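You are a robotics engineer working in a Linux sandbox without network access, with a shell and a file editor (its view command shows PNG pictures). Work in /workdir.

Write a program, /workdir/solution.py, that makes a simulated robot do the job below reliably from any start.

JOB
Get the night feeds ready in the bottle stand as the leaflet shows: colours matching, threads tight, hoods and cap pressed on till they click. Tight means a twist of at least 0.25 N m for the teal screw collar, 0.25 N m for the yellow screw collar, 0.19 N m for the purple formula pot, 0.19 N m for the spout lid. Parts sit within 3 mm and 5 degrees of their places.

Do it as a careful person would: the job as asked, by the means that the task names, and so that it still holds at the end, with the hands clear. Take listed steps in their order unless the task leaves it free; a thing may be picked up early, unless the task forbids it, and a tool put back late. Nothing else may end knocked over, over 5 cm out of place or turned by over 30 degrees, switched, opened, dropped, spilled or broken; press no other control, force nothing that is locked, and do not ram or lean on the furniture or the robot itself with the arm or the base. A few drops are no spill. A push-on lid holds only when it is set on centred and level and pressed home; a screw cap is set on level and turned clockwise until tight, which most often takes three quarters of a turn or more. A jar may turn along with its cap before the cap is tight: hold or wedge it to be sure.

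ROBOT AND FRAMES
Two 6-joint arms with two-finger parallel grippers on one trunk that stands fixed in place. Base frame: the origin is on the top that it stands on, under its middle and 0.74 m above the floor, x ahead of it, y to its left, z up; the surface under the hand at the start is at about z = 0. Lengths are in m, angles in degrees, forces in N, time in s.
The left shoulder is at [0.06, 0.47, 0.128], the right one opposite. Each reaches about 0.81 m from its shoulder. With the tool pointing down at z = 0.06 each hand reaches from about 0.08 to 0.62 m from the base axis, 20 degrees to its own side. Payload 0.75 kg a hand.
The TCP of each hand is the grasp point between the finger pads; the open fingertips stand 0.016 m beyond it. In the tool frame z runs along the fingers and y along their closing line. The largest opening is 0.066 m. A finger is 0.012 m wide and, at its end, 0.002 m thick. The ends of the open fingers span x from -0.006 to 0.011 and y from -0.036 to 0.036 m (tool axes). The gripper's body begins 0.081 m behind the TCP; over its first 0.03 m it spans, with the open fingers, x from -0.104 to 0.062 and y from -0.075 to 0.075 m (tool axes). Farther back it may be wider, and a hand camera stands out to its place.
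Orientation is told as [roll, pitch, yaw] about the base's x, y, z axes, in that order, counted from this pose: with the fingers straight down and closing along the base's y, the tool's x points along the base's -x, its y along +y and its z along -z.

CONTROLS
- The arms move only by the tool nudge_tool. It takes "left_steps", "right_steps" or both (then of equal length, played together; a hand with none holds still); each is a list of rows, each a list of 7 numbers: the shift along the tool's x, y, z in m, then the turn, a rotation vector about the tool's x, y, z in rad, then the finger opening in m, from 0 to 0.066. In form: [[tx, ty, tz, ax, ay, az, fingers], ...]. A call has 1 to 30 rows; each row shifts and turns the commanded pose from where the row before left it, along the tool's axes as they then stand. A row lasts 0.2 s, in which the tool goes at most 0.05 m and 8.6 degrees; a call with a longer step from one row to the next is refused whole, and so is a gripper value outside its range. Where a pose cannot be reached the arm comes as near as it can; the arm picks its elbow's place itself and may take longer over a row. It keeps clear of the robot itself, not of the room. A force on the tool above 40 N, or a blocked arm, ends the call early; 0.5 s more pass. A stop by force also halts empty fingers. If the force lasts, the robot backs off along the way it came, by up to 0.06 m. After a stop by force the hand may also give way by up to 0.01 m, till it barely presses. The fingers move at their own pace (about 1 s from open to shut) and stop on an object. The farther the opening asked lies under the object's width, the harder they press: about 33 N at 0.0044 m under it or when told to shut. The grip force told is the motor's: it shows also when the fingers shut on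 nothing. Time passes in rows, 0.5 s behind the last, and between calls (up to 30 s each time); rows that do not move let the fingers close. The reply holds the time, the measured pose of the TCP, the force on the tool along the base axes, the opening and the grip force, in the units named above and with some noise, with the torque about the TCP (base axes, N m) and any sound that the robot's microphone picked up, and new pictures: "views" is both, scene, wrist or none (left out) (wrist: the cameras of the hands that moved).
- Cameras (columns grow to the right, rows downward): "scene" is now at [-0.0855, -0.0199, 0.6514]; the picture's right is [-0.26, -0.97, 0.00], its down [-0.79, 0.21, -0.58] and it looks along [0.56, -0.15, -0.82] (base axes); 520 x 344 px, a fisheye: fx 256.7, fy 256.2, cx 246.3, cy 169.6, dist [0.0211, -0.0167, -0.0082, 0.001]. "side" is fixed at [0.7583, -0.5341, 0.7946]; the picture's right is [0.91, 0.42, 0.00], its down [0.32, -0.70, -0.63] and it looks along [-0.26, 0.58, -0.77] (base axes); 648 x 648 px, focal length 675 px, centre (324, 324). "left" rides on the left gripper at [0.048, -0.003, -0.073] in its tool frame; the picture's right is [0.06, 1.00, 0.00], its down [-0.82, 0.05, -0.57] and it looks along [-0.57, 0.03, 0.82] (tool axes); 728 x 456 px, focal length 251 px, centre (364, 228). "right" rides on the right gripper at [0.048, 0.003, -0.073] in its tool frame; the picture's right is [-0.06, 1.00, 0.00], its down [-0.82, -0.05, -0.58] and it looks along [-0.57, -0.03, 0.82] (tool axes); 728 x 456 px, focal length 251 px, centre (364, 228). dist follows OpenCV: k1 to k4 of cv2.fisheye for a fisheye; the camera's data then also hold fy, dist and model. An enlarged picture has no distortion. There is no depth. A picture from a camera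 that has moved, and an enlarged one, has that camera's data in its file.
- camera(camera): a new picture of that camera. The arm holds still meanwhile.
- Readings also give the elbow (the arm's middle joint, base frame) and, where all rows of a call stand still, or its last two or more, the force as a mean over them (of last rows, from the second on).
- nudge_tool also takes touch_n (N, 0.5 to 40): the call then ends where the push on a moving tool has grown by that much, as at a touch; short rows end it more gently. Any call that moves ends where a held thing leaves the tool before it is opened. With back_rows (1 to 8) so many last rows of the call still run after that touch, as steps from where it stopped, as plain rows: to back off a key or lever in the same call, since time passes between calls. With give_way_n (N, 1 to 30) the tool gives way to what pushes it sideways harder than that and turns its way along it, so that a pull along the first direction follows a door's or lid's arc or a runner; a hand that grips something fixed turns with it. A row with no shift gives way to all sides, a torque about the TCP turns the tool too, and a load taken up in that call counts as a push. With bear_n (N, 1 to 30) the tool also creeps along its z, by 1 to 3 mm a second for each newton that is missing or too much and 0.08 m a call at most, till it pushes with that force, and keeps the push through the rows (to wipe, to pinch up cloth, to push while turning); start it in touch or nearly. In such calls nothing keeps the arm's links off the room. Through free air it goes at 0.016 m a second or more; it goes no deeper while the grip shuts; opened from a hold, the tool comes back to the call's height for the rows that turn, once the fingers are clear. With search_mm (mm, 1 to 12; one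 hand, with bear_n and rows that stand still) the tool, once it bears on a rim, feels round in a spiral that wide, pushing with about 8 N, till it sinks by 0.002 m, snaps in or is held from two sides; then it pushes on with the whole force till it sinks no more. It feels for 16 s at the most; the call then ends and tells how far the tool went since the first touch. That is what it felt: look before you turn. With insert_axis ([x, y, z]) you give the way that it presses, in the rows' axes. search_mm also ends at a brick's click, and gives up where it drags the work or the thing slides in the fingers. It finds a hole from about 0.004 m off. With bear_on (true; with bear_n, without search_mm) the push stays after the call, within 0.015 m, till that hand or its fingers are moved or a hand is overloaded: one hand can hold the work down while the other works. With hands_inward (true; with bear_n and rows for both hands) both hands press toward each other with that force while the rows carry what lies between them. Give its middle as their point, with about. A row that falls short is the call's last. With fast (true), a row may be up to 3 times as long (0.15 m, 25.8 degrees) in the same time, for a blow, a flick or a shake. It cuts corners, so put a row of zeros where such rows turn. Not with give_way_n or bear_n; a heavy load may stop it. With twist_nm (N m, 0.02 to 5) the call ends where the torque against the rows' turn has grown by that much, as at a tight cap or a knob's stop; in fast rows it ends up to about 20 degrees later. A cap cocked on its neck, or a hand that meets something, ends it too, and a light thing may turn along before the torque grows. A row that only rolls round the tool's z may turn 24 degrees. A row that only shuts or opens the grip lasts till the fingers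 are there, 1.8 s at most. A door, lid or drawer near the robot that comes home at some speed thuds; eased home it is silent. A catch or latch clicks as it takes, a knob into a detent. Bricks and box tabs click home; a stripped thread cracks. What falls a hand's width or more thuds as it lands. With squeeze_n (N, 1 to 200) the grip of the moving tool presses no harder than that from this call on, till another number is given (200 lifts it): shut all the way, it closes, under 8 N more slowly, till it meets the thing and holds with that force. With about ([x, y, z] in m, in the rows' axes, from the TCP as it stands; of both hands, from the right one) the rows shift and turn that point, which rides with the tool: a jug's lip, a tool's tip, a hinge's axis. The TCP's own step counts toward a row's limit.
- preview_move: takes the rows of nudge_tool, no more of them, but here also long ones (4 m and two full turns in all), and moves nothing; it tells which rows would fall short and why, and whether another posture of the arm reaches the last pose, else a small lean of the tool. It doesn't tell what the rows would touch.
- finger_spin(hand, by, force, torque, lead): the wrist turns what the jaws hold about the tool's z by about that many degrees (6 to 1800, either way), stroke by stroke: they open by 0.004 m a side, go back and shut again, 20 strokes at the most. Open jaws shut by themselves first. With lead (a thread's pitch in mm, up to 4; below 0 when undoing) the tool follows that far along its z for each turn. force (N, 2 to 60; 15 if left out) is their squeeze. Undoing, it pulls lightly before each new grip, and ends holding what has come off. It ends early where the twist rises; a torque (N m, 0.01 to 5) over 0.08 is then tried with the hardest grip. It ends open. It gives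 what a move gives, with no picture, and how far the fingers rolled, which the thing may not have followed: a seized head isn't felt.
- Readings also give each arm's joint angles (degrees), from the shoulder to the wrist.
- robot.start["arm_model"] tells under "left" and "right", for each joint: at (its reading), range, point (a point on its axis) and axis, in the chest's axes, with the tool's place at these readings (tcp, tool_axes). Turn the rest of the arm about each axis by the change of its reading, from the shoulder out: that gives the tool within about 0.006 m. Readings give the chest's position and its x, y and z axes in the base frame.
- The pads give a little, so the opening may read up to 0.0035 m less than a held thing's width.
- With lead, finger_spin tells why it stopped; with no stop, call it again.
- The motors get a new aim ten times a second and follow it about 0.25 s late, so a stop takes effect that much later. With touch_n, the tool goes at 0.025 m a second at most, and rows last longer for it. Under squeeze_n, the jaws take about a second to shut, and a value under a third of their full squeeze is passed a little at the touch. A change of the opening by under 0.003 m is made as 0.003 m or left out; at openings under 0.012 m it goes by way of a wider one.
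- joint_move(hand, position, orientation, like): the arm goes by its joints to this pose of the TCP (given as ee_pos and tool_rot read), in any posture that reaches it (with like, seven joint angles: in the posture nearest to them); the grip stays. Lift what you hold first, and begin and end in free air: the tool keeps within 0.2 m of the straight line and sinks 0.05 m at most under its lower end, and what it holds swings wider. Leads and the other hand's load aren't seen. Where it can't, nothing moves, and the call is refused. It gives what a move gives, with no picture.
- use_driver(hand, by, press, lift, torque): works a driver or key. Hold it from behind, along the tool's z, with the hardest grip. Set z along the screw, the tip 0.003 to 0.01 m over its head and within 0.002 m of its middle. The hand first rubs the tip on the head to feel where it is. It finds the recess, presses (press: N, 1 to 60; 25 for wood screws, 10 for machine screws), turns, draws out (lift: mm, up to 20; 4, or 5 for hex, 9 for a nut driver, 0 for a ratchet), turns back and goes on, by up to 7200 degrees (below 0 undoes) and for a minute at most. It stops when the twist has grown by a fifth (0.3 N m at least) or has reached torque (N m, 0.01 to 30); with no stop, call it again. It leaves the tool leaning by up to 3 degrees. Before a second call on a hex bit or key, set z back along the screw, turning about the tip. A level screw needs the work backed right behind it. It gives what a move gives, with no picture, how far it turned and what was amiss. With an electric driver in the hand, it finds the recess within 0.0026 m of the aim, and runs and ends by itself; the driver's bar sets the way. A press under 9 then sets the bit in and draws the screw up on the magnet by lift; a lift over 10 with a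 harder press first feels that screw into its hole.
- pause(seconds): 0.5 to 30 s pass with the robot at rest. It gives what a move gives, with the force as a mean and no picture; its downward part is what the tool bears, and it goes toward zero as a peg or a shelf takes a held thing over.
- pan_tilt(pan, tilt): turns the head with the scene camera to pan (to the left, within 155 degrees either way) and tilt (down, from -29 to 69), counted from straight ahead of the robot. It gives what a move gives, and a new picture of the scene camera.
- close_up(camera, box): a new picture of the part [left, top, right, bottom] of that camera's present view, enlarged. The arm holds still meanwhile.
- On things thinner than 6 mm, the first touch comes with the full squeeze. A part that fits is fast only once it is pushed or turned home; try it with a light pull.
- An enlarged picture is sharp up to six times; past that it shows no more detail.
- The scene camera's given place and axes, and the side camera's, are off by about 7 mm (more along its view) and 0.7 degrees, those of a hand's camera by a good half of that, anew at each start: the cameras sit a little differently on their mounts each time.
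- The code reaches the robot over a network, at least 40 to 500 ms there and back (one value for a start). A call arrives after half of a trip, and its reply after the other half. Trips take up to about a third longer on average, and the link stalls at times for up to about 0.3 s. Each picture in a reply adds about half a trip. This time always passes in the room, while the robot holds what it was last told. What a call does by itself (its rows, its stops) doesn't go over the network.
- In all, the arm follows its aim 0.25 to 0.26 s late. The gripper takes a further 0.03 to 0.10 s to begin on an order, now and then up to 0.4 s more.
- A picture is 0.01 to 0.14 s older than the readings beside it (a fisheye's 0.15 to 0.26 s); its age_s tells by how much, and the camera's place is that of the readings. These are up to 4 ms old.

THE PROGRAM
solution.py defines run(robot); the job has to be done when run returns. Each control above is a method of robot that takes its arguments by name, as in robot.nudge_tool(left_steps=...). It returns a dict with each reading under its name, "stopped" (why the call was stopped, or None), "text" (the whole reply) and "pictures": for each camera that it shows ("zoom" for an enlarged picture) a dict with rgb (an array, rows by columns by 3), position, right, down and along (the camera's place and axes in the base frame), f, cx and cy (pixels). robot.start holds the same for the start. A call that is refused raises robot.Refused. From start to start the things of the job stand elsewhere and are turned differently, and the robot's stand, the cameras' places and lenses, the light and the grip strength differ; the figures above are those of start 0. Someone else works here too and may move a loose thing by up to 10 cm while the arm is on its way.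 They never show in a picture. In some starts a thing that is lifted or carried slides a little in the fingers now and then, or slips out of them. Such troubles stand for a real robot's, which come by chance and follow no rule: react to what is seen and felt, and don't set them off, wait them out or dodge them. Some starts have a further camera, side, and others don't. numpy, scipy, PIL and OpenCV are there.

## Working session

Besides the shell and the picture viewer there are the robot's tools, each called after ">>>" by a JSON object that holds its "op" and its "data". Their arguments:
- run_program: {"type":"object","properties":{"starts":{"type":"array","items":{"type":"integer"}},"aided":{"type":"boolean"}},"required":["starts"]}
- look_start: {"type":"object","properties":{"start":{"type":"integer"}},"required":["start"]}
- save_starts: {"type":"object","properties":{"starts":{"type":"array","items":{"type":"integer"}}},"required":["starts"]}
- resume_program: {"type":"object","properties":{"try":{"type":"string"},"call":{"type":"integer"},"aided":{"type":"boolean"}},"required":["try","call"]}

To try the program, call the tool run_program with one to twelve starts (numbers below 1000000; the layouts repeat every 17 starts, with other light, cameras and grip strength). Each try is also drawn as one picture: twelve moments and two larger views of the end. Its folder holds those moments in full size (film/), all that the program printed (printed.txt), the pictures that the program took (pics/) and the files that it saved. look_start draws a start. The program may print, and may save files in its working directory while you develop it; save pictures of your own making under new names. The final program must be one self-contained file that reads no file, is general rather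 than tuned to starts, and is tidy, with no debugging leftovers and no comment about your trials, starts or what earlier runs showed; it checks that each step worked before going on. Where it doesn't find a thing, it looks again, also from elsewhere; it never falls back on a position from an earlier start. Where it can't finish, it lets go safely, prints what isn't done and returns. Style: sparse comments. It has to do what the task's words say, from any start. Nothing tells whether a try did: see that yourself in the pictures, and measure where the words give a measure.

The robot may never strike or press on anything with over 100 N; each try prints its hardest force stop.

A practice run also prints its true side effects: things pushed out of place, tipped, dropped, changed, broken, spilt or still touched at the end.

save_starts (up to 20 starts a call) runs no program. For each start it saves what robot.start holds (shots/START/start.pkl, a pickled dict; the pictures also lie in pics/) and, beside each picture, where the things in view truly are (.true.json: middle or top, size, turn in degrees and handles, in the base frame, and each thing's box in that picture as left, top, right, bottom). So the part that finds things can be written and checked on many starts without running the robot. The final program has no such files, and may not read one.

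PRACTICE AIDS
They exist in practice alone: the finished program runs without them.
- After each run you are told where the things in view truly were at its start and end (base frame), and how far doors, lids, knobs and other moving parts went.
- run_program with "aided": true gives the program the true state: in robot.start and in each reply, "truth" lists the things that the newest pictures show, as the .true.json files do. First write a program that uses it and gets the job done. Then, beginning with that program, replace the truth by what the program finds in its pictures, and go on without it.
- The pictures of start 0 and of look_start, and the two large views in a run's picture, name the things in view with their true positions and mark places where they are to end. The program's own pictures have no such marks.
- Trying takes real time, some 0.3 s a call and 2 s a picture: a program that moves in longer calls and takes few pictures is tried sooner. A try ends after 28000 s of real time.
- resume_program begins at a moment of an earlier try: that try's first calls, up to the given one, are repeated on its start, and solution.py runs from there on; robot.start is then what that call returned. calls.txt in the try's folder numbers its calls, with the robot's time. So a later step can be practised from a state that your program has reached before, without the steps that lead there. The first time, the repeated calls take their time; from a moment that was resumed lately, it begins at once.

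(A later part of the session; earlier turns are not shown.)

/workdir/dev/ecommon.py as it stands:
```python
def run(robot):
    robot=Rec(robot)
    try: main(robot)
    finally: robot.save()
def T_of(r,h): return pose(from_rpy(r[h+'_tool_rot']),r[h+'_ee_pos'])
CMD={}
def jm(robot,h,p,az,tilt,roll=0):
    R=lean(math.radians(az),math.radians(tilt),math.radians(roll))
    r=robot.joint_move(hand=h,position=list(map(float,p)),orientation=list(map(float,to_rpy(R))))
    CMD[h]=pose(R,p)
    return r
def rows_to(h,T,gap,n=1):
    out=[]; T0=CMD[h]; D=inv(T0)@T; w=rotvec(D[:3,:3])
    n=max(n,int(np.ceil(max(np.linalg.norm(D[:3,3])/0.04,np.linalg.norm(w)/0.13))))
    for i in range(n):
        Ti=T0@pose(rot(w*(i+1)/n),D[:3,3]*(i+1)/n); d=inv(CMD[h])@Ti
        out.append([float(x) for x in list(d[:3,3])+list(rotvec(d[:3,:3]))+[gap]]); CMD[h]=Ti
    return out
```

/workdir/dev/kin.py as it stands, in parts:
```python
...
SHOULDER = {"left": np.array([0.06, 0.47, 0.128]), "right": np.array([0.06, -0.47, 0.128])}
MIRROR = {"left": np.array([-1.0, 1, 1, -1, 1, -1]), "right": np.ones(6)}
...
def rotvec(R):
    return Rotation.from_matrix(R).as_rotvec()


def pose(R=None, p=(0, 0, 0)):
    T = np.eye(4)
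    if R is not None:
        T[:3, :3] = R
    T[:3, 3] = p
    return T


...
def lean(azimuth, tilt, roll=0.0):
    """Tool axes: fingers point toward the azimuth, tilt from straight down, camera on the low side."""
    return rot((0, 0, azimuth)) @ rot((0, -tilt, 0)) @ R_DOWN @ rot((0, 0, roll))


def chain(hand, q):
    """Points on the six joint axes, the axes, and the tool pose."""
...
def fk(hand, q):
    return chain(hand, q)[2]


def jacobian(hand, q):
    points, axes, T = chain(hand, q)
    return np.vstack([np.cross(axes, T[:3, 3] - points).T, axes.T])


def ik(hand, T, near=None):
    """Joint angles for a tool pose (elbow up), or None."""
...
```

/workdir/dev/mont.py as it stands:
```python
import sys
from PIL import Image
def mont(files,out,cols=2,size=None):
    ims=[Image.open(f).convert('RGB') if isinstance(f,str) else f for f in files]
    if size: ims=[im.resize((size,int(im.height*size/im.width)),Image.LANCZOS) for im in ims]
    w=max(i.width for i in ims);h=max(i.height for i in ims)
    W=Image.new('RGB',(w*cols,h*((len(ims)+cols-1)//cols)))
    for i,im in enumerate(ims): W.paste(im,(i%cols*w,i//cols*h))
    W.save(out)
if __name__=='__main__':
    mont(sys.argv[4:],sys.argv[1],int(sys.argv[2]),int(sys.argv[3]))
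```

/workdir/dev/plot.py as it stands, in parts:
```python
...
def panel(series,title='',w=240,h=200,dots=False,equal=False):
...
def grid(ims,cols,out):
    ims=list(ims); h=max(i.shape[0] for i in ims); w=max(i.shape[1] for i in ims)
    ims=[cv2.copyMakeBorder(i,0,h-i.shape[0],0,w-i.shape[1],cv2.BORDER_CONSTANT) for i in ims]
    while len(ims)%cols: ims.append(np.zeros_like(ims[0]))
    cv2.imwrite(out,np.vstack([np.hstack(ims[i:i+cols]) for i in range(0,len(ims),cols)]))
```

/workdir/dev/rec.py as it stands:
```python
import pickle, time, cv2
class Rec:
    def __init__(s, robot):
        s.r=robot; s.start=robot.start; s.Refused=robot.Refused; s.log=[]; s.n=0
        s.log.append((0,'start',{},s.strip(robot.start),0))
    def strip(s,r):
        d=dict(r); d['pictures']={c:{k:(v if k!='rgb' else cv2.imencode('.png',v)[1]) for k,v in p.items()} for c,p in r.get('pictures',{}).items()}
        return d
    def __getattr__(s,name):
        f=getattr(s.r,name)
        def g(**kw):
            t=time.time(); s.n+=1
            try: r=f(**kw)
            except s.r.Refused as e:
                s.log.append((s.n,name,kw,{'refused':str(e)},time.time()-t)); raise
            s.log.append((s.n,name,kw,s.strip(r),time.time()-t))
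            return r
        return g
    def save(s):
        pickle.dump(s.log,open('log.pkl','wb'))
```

View /workdir/dev/m.png

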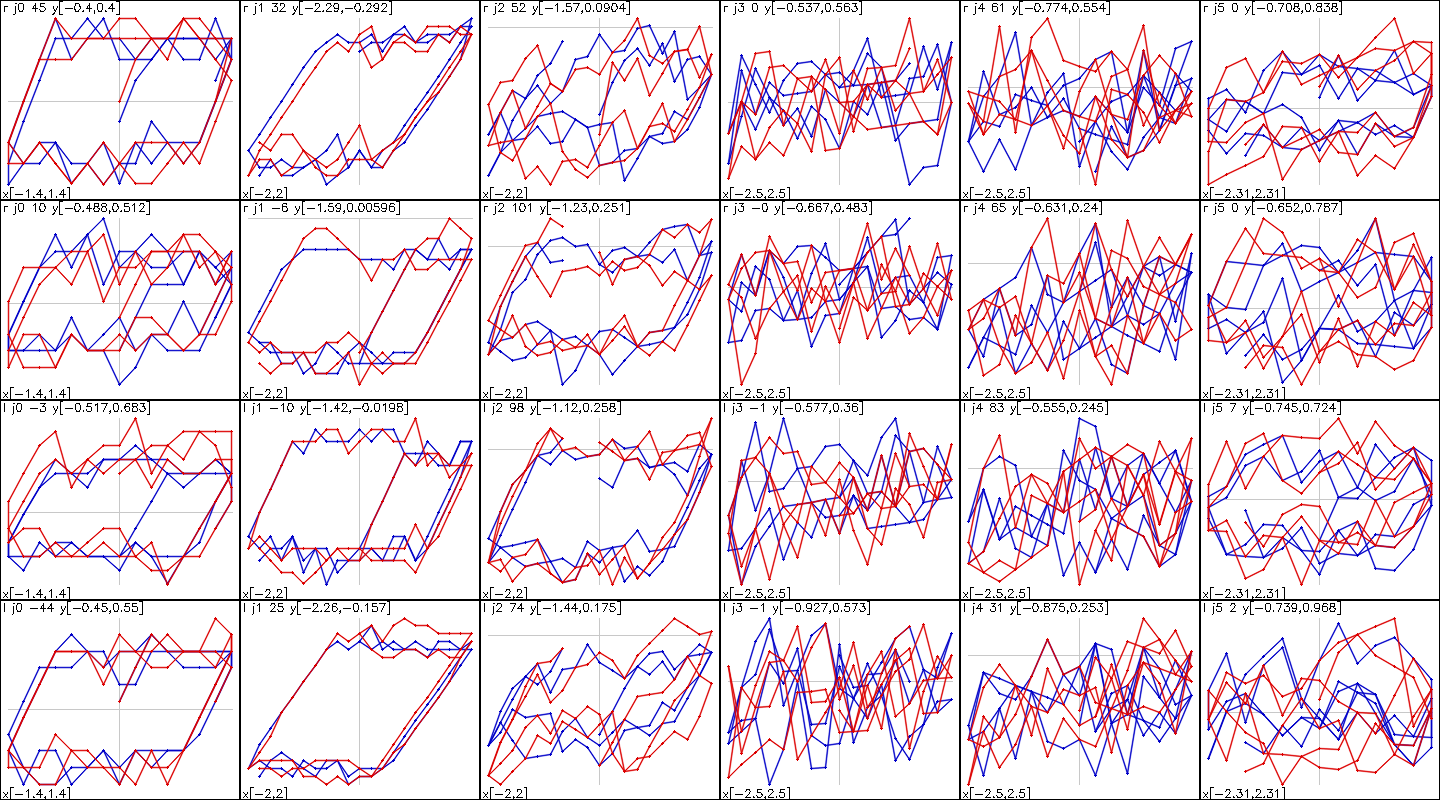

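```bash
cd /workdir; cat > dev/t.py <<'E'
import pickle,sys
sys.path.insert(0,'dev')
from kin import *; from plot import *
from scipy.optimize import least_squares
np.set_printoptions(precision=2,suppress=True,linewidth=160)
ims=[]
for s in (11,5):
  d=pickle.load(open(f'runs/006_start{s}/id.pkl','rb'))
  for h,sl in [('right',slice(0,70)),('right',slice(70,140)),('left',slice(0,70)),('left',slice(70,140))]:
    C=np.array([x[h][0] for x in d[sl]]); Ts=[x[h][2] for x in d[sl]]; M=np.array([ik(h,T,c) for T,c in zip(Ts,C)])
    def sim(p):
        q=M[0].copy(); out=[]
        for c in C:
            q=np.clip(q,c+np.radians(p[:6]-p[6:]),c+np.radians(p[:6]+p[6:])); out.append(q)
        return np.array(out)
    def res(p):
        Q=sim(p); r=[]
        for q,T in zip(Q,Ts):
            F=fk(h,q); r.append(np.r_[(T[:3,3]-F[:3,3])*1e3,np.degrees(rotvec(T[:3,:3]@F[:3,:3].T))*2])
        return np.array(r)
    f=least_squares(lambda p:res(p).ravel(),[0,1,.5,0,.2,0,.3,.6,.4,.1,.1,.3])
    r=res(f.x); J=jacobian(h,C[0]);P,A,T=chain(h,C[0]); rad=lambda p:np.hypot(*(p-P[0])[:2])
    print(s,h,np.degrees(C[0]),'bias',f.x[:6],'band',f.x[6:],'\n   res',r.std(0),'lag1',np.array([np.corrcoef(r[1:,k],r[:-1,k])[0,1] for k in range(6)]),'r e,w,t',np.array([rad(P[2]),rad(P[3]),rad(T[:3,3])]))
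    if s==11:
        ims.append(panel([(range(70),r[:,k]) for k in range(3)],'pos',w=480))
        ims.append(panel([(range(70),np.degrees(M-sim(f.x))[:,k]) for k in (1,2,4)],'q124',w=480))
        ims.append(panel([(range(70),np.degrees(M-sim(f.x))[:,k]) for k in (0,3,5)],'q035',w=480))
grid(ims,3,'dev/m.png')
E
python3 dev/t.py
```

```text
11 right [45.   32.01 51.72  0.   61.27  0.  ] bias [-0.01  1.33  0.61 -0.    0.29  0.01] band [0.27 0.76 0.38 0.11 0.17 0.23] 
   res [0.56 0.61 1.45 0.39 0.38 0.24] lag1 [0.18 0.35 0.42 0.21 0.21 0.18] r e,w,t [0.21 0.51 0.62]
11 right [ 10.21  -5.79 100.54  -0.08  65.25   0.23] bias [ 0.    0.8   0.48  0.    0.19 -0.02] band [0.24 0.48 0.44 0.14 0.09 0.19] 
   res [0.44 0.49 0.7  0.27 0.31 0.32] lag1 [0.32 0.37 0.46 0.35 0.15 0.26] r e,w,t [0.03 0.33 0.4 ]
11 left [ -2.62 -10.02  97.56  -1.29  82.54   7.44] bias [0.   0.68 0.5  0.07 0.14 0.02] band [0.32 0.42 0.41 0.12 0.1  0.27] 
   res [0.35 0.45 0.59 0.26 0.31 0.34] lag1 [ 0.02 -0.06  0.43  0.05  0.04  0.18] r e,w,t [0.01 0.31 0.34]
11 left [-44.15  24.84  74.14  -1.26  31.02   1.63] bias [-0.01  1.27  0.61  0.11  0.28 -0.07] band [0.32 0.76 0.37 0.14 0.07 0.18] 
   res [0.58 0.47 0.98 0.34 0.36 0.25] lag1 [0.44 0.32 0.05 0.01 0.11 0.57] r e,w,t [0.18 0.48 0.63]
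5 right [45.   32.01 51.72  0.   61.27  0.  ] bias [-0.01  1.28  0.76  0.03  0.08 -0.01] band [0.26 0.77 0.33 0.16 0.04 0.32] 
   res [0.65 0.66 1.3  0.38 0.38 0.29] lag1 [0.33 0.43 0.39 0.13 0.19 0.33] r e,w,t [0.21 0.51 0.62]
5 right [ 10.21  -5.79 100.54  -0.08  65.25   0.23] bias [-0.01  0.78  0.5   0.01  0.14 -0.  ] band [0.26 0.49 0.4  0.09 0.07 0.29] 
   res [0.63 0.61 0.72 0.29 0.39 0.34] lag1 [ 0.53  0.42  0.28 -0.02  0.25  0.34] r e,w,t [0.03 0.33 0.4 ]
5 left [ -2.62 -10.02  97.56  -1.29  82.54   7.44] bias [-0.08  0.71  0.49  0.09  0.12 -0.06] band [0.3  0.41 0.51 0.12 0.12 0.26] 
   res [0.55 0.64 0.75 0.26 0.39 0.34] lag1 [0.47 0.32 0.48 0.12 0.42 0.18] r e,w,t [0.01 0.31 0.34]
5 left [-44.15  24.84  74.14  -1.26  31.02   1.63] bias [-0.02  1.25  0.68  0.11  0.23 -0.06] band [0.34 0.82 0.44 0.08 0.06 0.23] 
   res [0.52 0.48 0.98 0.34 0.35 0.26] lag1 [0.46 0.32 0.31 0.18 0.05 0.4 ] r e,w,t [0.18 0.48 0.63]
```

View /workdir/dev/m.png

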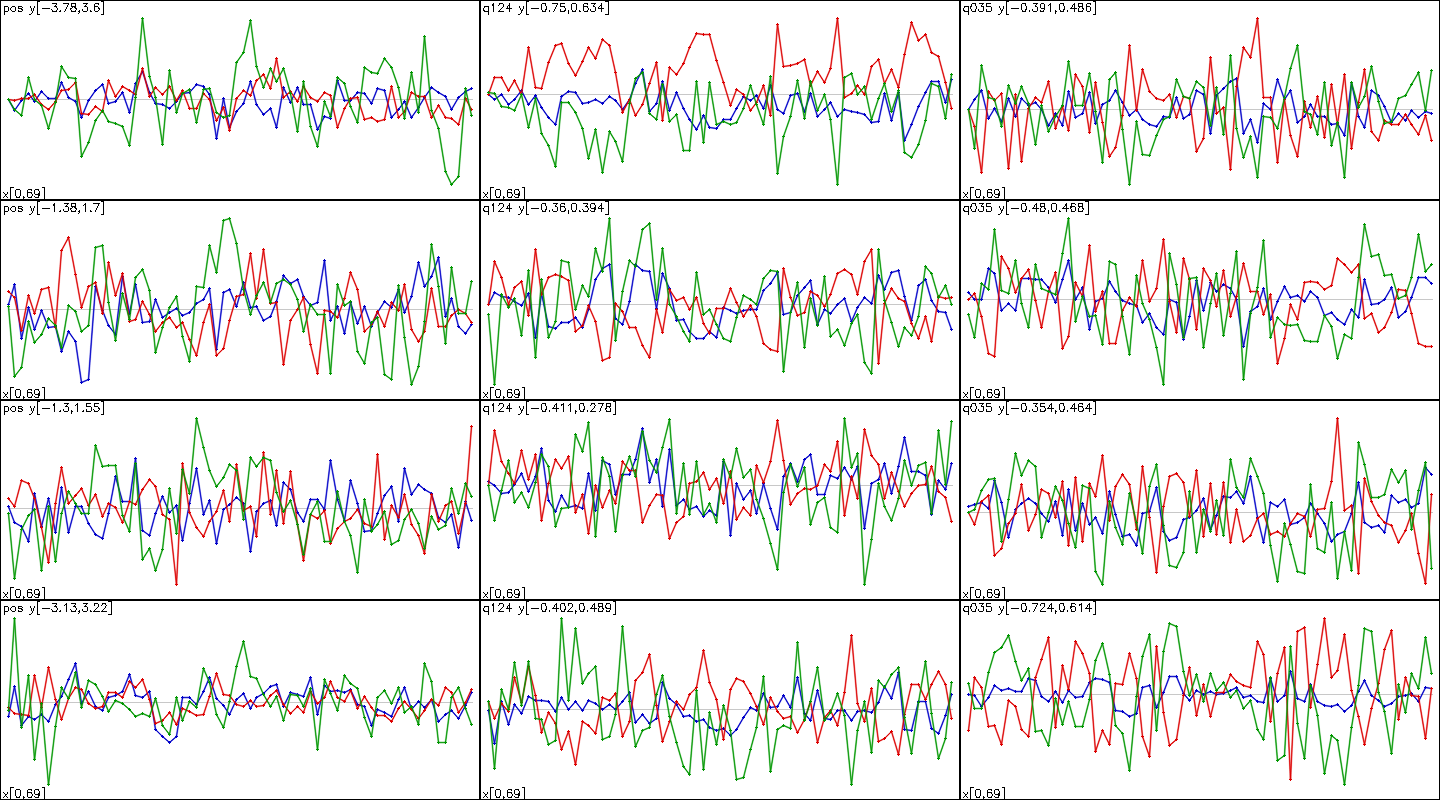

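```bash
cd /workdir
cat > dev/e3.py <<'E'
def sag(h,q):
    P,A,T=chain(h,q); u=np.array([math.cos(q[0]),math.sin(q[0]),0])
    re,rw,rt=[(p-P[0])@u for p in (P[2],P[3],T[:3,3])]
    b1=1.0*re+1.25*rw+0.75*rt
    bias=np.radians([0,b1,1.45*(rt-re),0,0.08+1.2*(rt-rw),0]); band=np.radians([.28,.6*b1,.4,.12,.08,.25])
    return bias,band
Q={}
def goq(robot,h,q,gap=0.066,**kw):
    q0=Q[h]; n=int(np.ceil(max(np.abs(q-q0).sum()/0.14,np.linalg.norm(fk(h,q)[:3,3]-fk(h,q0)[:3,3])/0.03,1)))
    rows=[]; s=np.sign(q-q0)
    for i in range(n):
        qi=q0+(q-q0)*(i+1)/n; b,w=sag(h,qi); rows+=rows_to(h,fk(h,qi-b+s*w),gap)
    rows+=[[0,0,0,0,0,0,gap]]*2
    while rows:
        r=robot.nudge_tool(**{h+'_steps':rows[:30]},**(kw if len(rows)<=30 else {})); rows=rows[30:]
    Q[h]=ik(h,T_of(r,h),q); r['goal']=q
    return r
def go(robot,h,p,az,tilt,**kw):
    return goq(robot,h,ik(h,pose(lean(math.radians(az),math.radians(tilt)),p),Q[h]),**kw)
def init(robot):
    for h in('left','right'):
        r=robot.start; T=T_of(r,h); q=ik(h,T,np.radians(np.delete(r[h+'_joint angles'],2))*MIRROR[h]); Q[h]=q
        CMD[h]=fk(h,q-sag(h,q)[0])
def park(robot,h):
    s=1 if h=='left' else -1
    r=go(robot,h,[0.36,0.55*s,0.27],15*s,10)
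    return jm(robot,h,[0.36,0.55*s,0.28],15*s,10)
def zoom_at(robot,h,pic,p,w):
    d=np.array(p)-pic['position']; z=d@pic['along']; u=pic['cx']+pic['f']*(d@pic['right'])/z; v=pic['cy']+pic['f']*(d@pic['down'])/z
    hh=w*456/728; u=np.clip(u,w/2,728-w/2); v=np.clip(v,hh/2,456-hh/2)
    return robot.close_up(camera=h,box=[int(u-w/2),int(v-hh/2),int(u+w/2),int(v+hh/2)])
E
cat > dev/e3m.py <<'E'
def main(robot):
    init(robot); park(robot,'left'); park(robot,'right')
    robot.pan_tilt(pan=0,tilt=45)
    for b in ([60,90,200,230],[180,90,320,230],[290,90,430,230]): robot.close_up(camera='scene',box=b)
    rng=np.random.default_rng(1); errs=[]
    for h,s in (('right',-1),('left',1)):
        n=0
        while n<26:
            p=np.array([rng.uniform(.42,.58),s*rng.uniform(-.08,.38),rng.uniform(.15,.21)])
            v=p-SHOULDER[h]; az=math.degrees(math.atan2(v[1],v[0]))+rng.uniform(-45,45); tilt=rng.uniform(0,50)
            T=pose(lean(math.radians(az),math.radians(tilt)),p); q=ik(h,T)
            if q is None or q[2]<math.radians(38) or q[4]<math.radians(25): continue
            r=goq(robot,h,q,views='wrist'); n+=1
            errs.append((T_of(r,h)[:3,3]-p)*1e3)
        park(robot,h)
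    print(np.round(np.mean(errs,0),1),np.round(np.std(errs,0),1))
    r=go(robot,'right',[0.45,0.03,0.22],55,45)
    r=go(robot,'right',[0.49,0.09,0.10],55,45,views='wrist'); pic=r['pictures']['right']
    for p in ([.606,.29,.015],[.45,.29,.03],[.55,.33,.02]): zoom_at(robot,'right',pic,p,160)
    r=go(robot,'right',[0.45,0.03,0.22],55,45); park(robot,'right')
    r=go(robot,'left',[0.5,0.05,0.22],-60,45)
    r=go(robot,'left',[0.53,0.03,0.10],-65,45,views='wrist'); pic=r['pictures']['left']
    for p in ([.616,-.084,.02],[.528,-.15,.02],[.446,-.17,.05],[.57,-.3,.02],[.508,.05,.02]): zoom_at(robot,'left',pic,p,200)
    robot.close_up(camera='side',box=[250,200,520,470])
    r=go(robot,'left',[0.5,0.05,0.22],-60,45)
E
cat dev/kin.py dev/rec.py dev/ecommon.py dev/e3.py dev/e3m.py > solution.py
```

```text
(no output)
```

>>> {"op": "run_program", "data": {"starts": [11,15], "aided": true}}

```text
start 11: the program ran to its end; ended at 296 s after 87 calls; force stops 0; side effects: none; picture: runs/007_start11/film.png
truly, at the start (base frame, m): bottle stand middle [0.508, 0.05, 0.018], turned 90.0 degrees; teal feeding bottle middle [0.45, -0.31, 0.054], turned 90.0 degrees; vent tube middle [0.599, -0.246, 0.017], turned 96.0 degrees; silicone teat middle [0.528, -0.23, 0.024], turned 0.0 degrees; yellow feeding bottle middle [0.446, -0.17, 0.054], turned -82.0 degrees; vent tube middle [0.616, -0.084, 0.018], turned -149.0 degrees; silicone teat middle [0.528, -0.15, 0.024], turned 0.0 degrees; pink formula pot middle [0.567, -0.31, 0.025], turned 90.0 degrees; teal screw collar middle [0.606, 0.25, 0.014], turned 0.0 degrees; teal bottle hood middle [0.45, 0.25, 0.031], turned 0.0 degrees; yellow screw collar middle [0.606, 0.33, 0.014], turned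 0.0 degrees; yellow bottle hood middle [0.45, 0.33, 0.031], turned 0.0 degrees; purple formula pot middle [0.458, 0.41, 0.029], turned 90.0 degrees; spout lid middle [0.567, 0.41, 0.023], turned 90.0 degrees; spout cap middle [0.528, 0.29, 0.012], turned 0.0 degrees; green toddler t-shirt middle [0.501, -0.52, 0.022], its own corners (two of the hem, then the upper outer ends) [[0.455, -0.464, 0.016], [0.487, -0.467, 0.001], [0.472, -0.523, 0.001], [0.604, -0.466, 0.001]], the middle of its top edge [0.516, -0.554, 0.004], 23% lying open
truly, at the end (base frame, m): bottle stand middle [0.508, 0.05, 0.018], turned 90.0 degrees; teal feeding bottle middle [0.48, -0.303, 0.054], turned 89.0 degrees; vent tube middle [0.599, -0.252, 0.018], turned 97.0 degrees; silicone teat middle [0.528, -0.23, 0.024], turned 0.0 degrees; yellow feeding bottle middle [0.446, -0.17, 0.054], turned -82.0 degrees; vent tube middle [0.616, -0.084, 0.018], turned -149.0 degrees; silicone teat middle [0.528, -0.15, 0.024], turned 0.0 degrees; pink formula pot middle [0.567, -0.31, 0.025], turned 90.0 degrees; teal screw collar middle [0.606, 0.25, 0.014], turned 0.0 degrees; teal bottle hood middle [0.45, 0.25, 0.031], turned 0.0 degrees; yellow screw collar middle [0.606, 0.33, 0.014], turned 0.0 degrees; yellow bottle hood middle [0.45, 0.33, 0.031], turned 0.0 degrees; purple formula pot middle [0.458, 0.41, 0.029], turned 90.0 degrees; spout lid middle [0.567, 0.41, 0.023], turned 90.0 degrees; spout cap middle [0.528, 0.29, 0.012], turned 0.0 degrees; silicone mat middle [0.508, 0.05, 0.002], turned 90.0 degrees
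[-0.2 -0.1 -0.7] [0.6 0.7 0.5]

start 15: the program ran to its end; ended at 317 s after 87 calls; force stops 0; side effects: none; picture: runs/007_start15/film.png
truly, at the start (base frame, m): bottle stand middle [0.529, 0.058, 0.018], turned 90.0 degrees; teal feeding bottle middle [0.432, -0.312, 0.054], turned 82.0 degrees; vent tube middle [0.598, -0.254, 0.045], turned -8.0 degrees; silicone teat middle [0.52, -0.243, 0.024], turned -8.0 degrees; yellow feeding bottle middle [0.443, -0.232, 0.054], turned 122.0 degrees; vent tube middle [0.609, -0.174, 0.045], turned -8.0 degrees; silicone teat middle [0.469, -0.144, 0.024], turned -69.0 degrees; pink formula pot middle [0.548, -0.328, 0.025], turned 82.0 degrees; teal screw collar middle [0.604, 0.264, 0.014], turned 3.0 degrees; teal bottle hood middle [0.448, 0.256, 0.031], turned 3.0 degrees; yellow screw collar middle [0.6, 0.344, 0.014], turned 3.0 degrees; yellow bottle hood middle [0.444, 0.336, 0.031], turned 3.0 degrees; purple formula pot middle [0.448, 0.416, 0.029], turned 93.0 degrees; spout lid middle [0.557, 0.422, 0.023], turned 93.0 degrees; spout cap middle [0.524, 0.3, 0.012], turned 3.0 degrees; night feed leaflet middle [0.182, -0.045, 0.133], turned 96.0 degrees
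truly, at the end (base frame, m): bottle stand middle [0.529, 0.058, 0.018], turned 90.0 degrees; teal feeding bottle middle [0.432, -0.312, 0.054], turned 82.0 degrees; vent tube middle [0.598, -0.254, 0.045], turned -8.0 degrees; silicone teat middle [0.52, -0.243, 0.024], turned -8.0 degrees; yellow feeding bottle middle [0.443, -0.232, 0.054], turned 122.0 degrees; vent tube middle [0.609, -0.174, 0.045], turned -8.0 degrees; silicone teat middle [0.469, -0.144, 0.024], turned -69.0 degrees; pink formula pot middle [0.548, -0.328, 0.025], turned 82.0 degrees; teal screw collar middle [0.604, 0.264, 0.014], turned 3.0 degrees; teal bottle hood middle [0.448, 0.256, 0.031], turned 3.0 degrees; yellow screw collar middle [0.6, 0.344, 0.014], turned 3.0 degrees; yellow bottle hood middle [0.444, 0.336, 0.031], turned 3.0 degrees; purple formula pot middle [0.448, 0.416, 0.029], turned 93.0 degrees; spout lid middle [0.557, 0.422, 0.023], turned 93.0 degrees; spout cap middle [0.524, 0.3, 0.012], turned 3.0 degrees; silicone mat middle [0.529, 0.058, 0.002], turned 90.0 degrees
[-0.6  0.2 -0.6] [0.8 1.  1.1]
```

```bash
cd /workdir; cat > dev/logs.py <<'E'
import pickle,cv2,numpy as np
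def load(run):
    log=pickle.load(open(f'/workdir/runs/{run}/log.pkl','rb'))
    for l in log:
        for p in l[3].get('pictures',{}).values(): p['rgb']=cv2.imdecode(p['rgb'],1)
    return log
def bgr(p): return np.ascontiguousarray(p['rgb'][...,::-1])
E
cat > dev/t.py <<'E'
import sys
sys.path.insert(0,'dev')
from logs import *; from plot import *
log=load('007_start11'); last=None
for l in log:
    for t in l[3].get('truth',[]) or []:
        if t['name']=='teal feeding bottle' and t['centre']!=last: last=t['centre']; print(l[0],l[1],t['centre'],l[3].get('right_ee_pos'))
Z=[l for l in log if 'zoom' in l[3]['pictures']]
print([(l[0],l[2]['camera']) for l in Z])
grid([bgr(l[3]['pictures']['zoom']) for l in Z[3:11]],2,'dev/m.png')
print(log[20][3]['truth'][:2])
E
python3 dev/t.py
```

```text
0 start [0.45, -0.31, 0.054] [0.3543, -0.6822, 0.2027]
24 nudge_tool [0.48, -0.303, 0.054] [0.429, -0.2994, 0.1592]
[(6, 'scene'), (7, 'scene'), (8, 'scene'), (73, 'right'), (74, 'right'), (75, 'right'), (81, 'left'), (82, 'left'), (83, 'left'), (84, 'left'), (85, 'left'), (86, 'side')]
[{'name': 'bottle stand', 'centre': [0.508, 0.05, 0.018], 'size': [0.245, 0.082, 0.028], 'yaw': 90.0, 'tilt': 0, 'foot_top_z': [0.004, 0.032]}, {'name': 'teal feeding bottle', 'centre': [0.45, -0.31, 0.054], 'size': [0.054, 0.054, 0.1], 'yaw': 90.0, 'tilt': 0, 'foot_top_z': [0.004, 0.104]}]
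```

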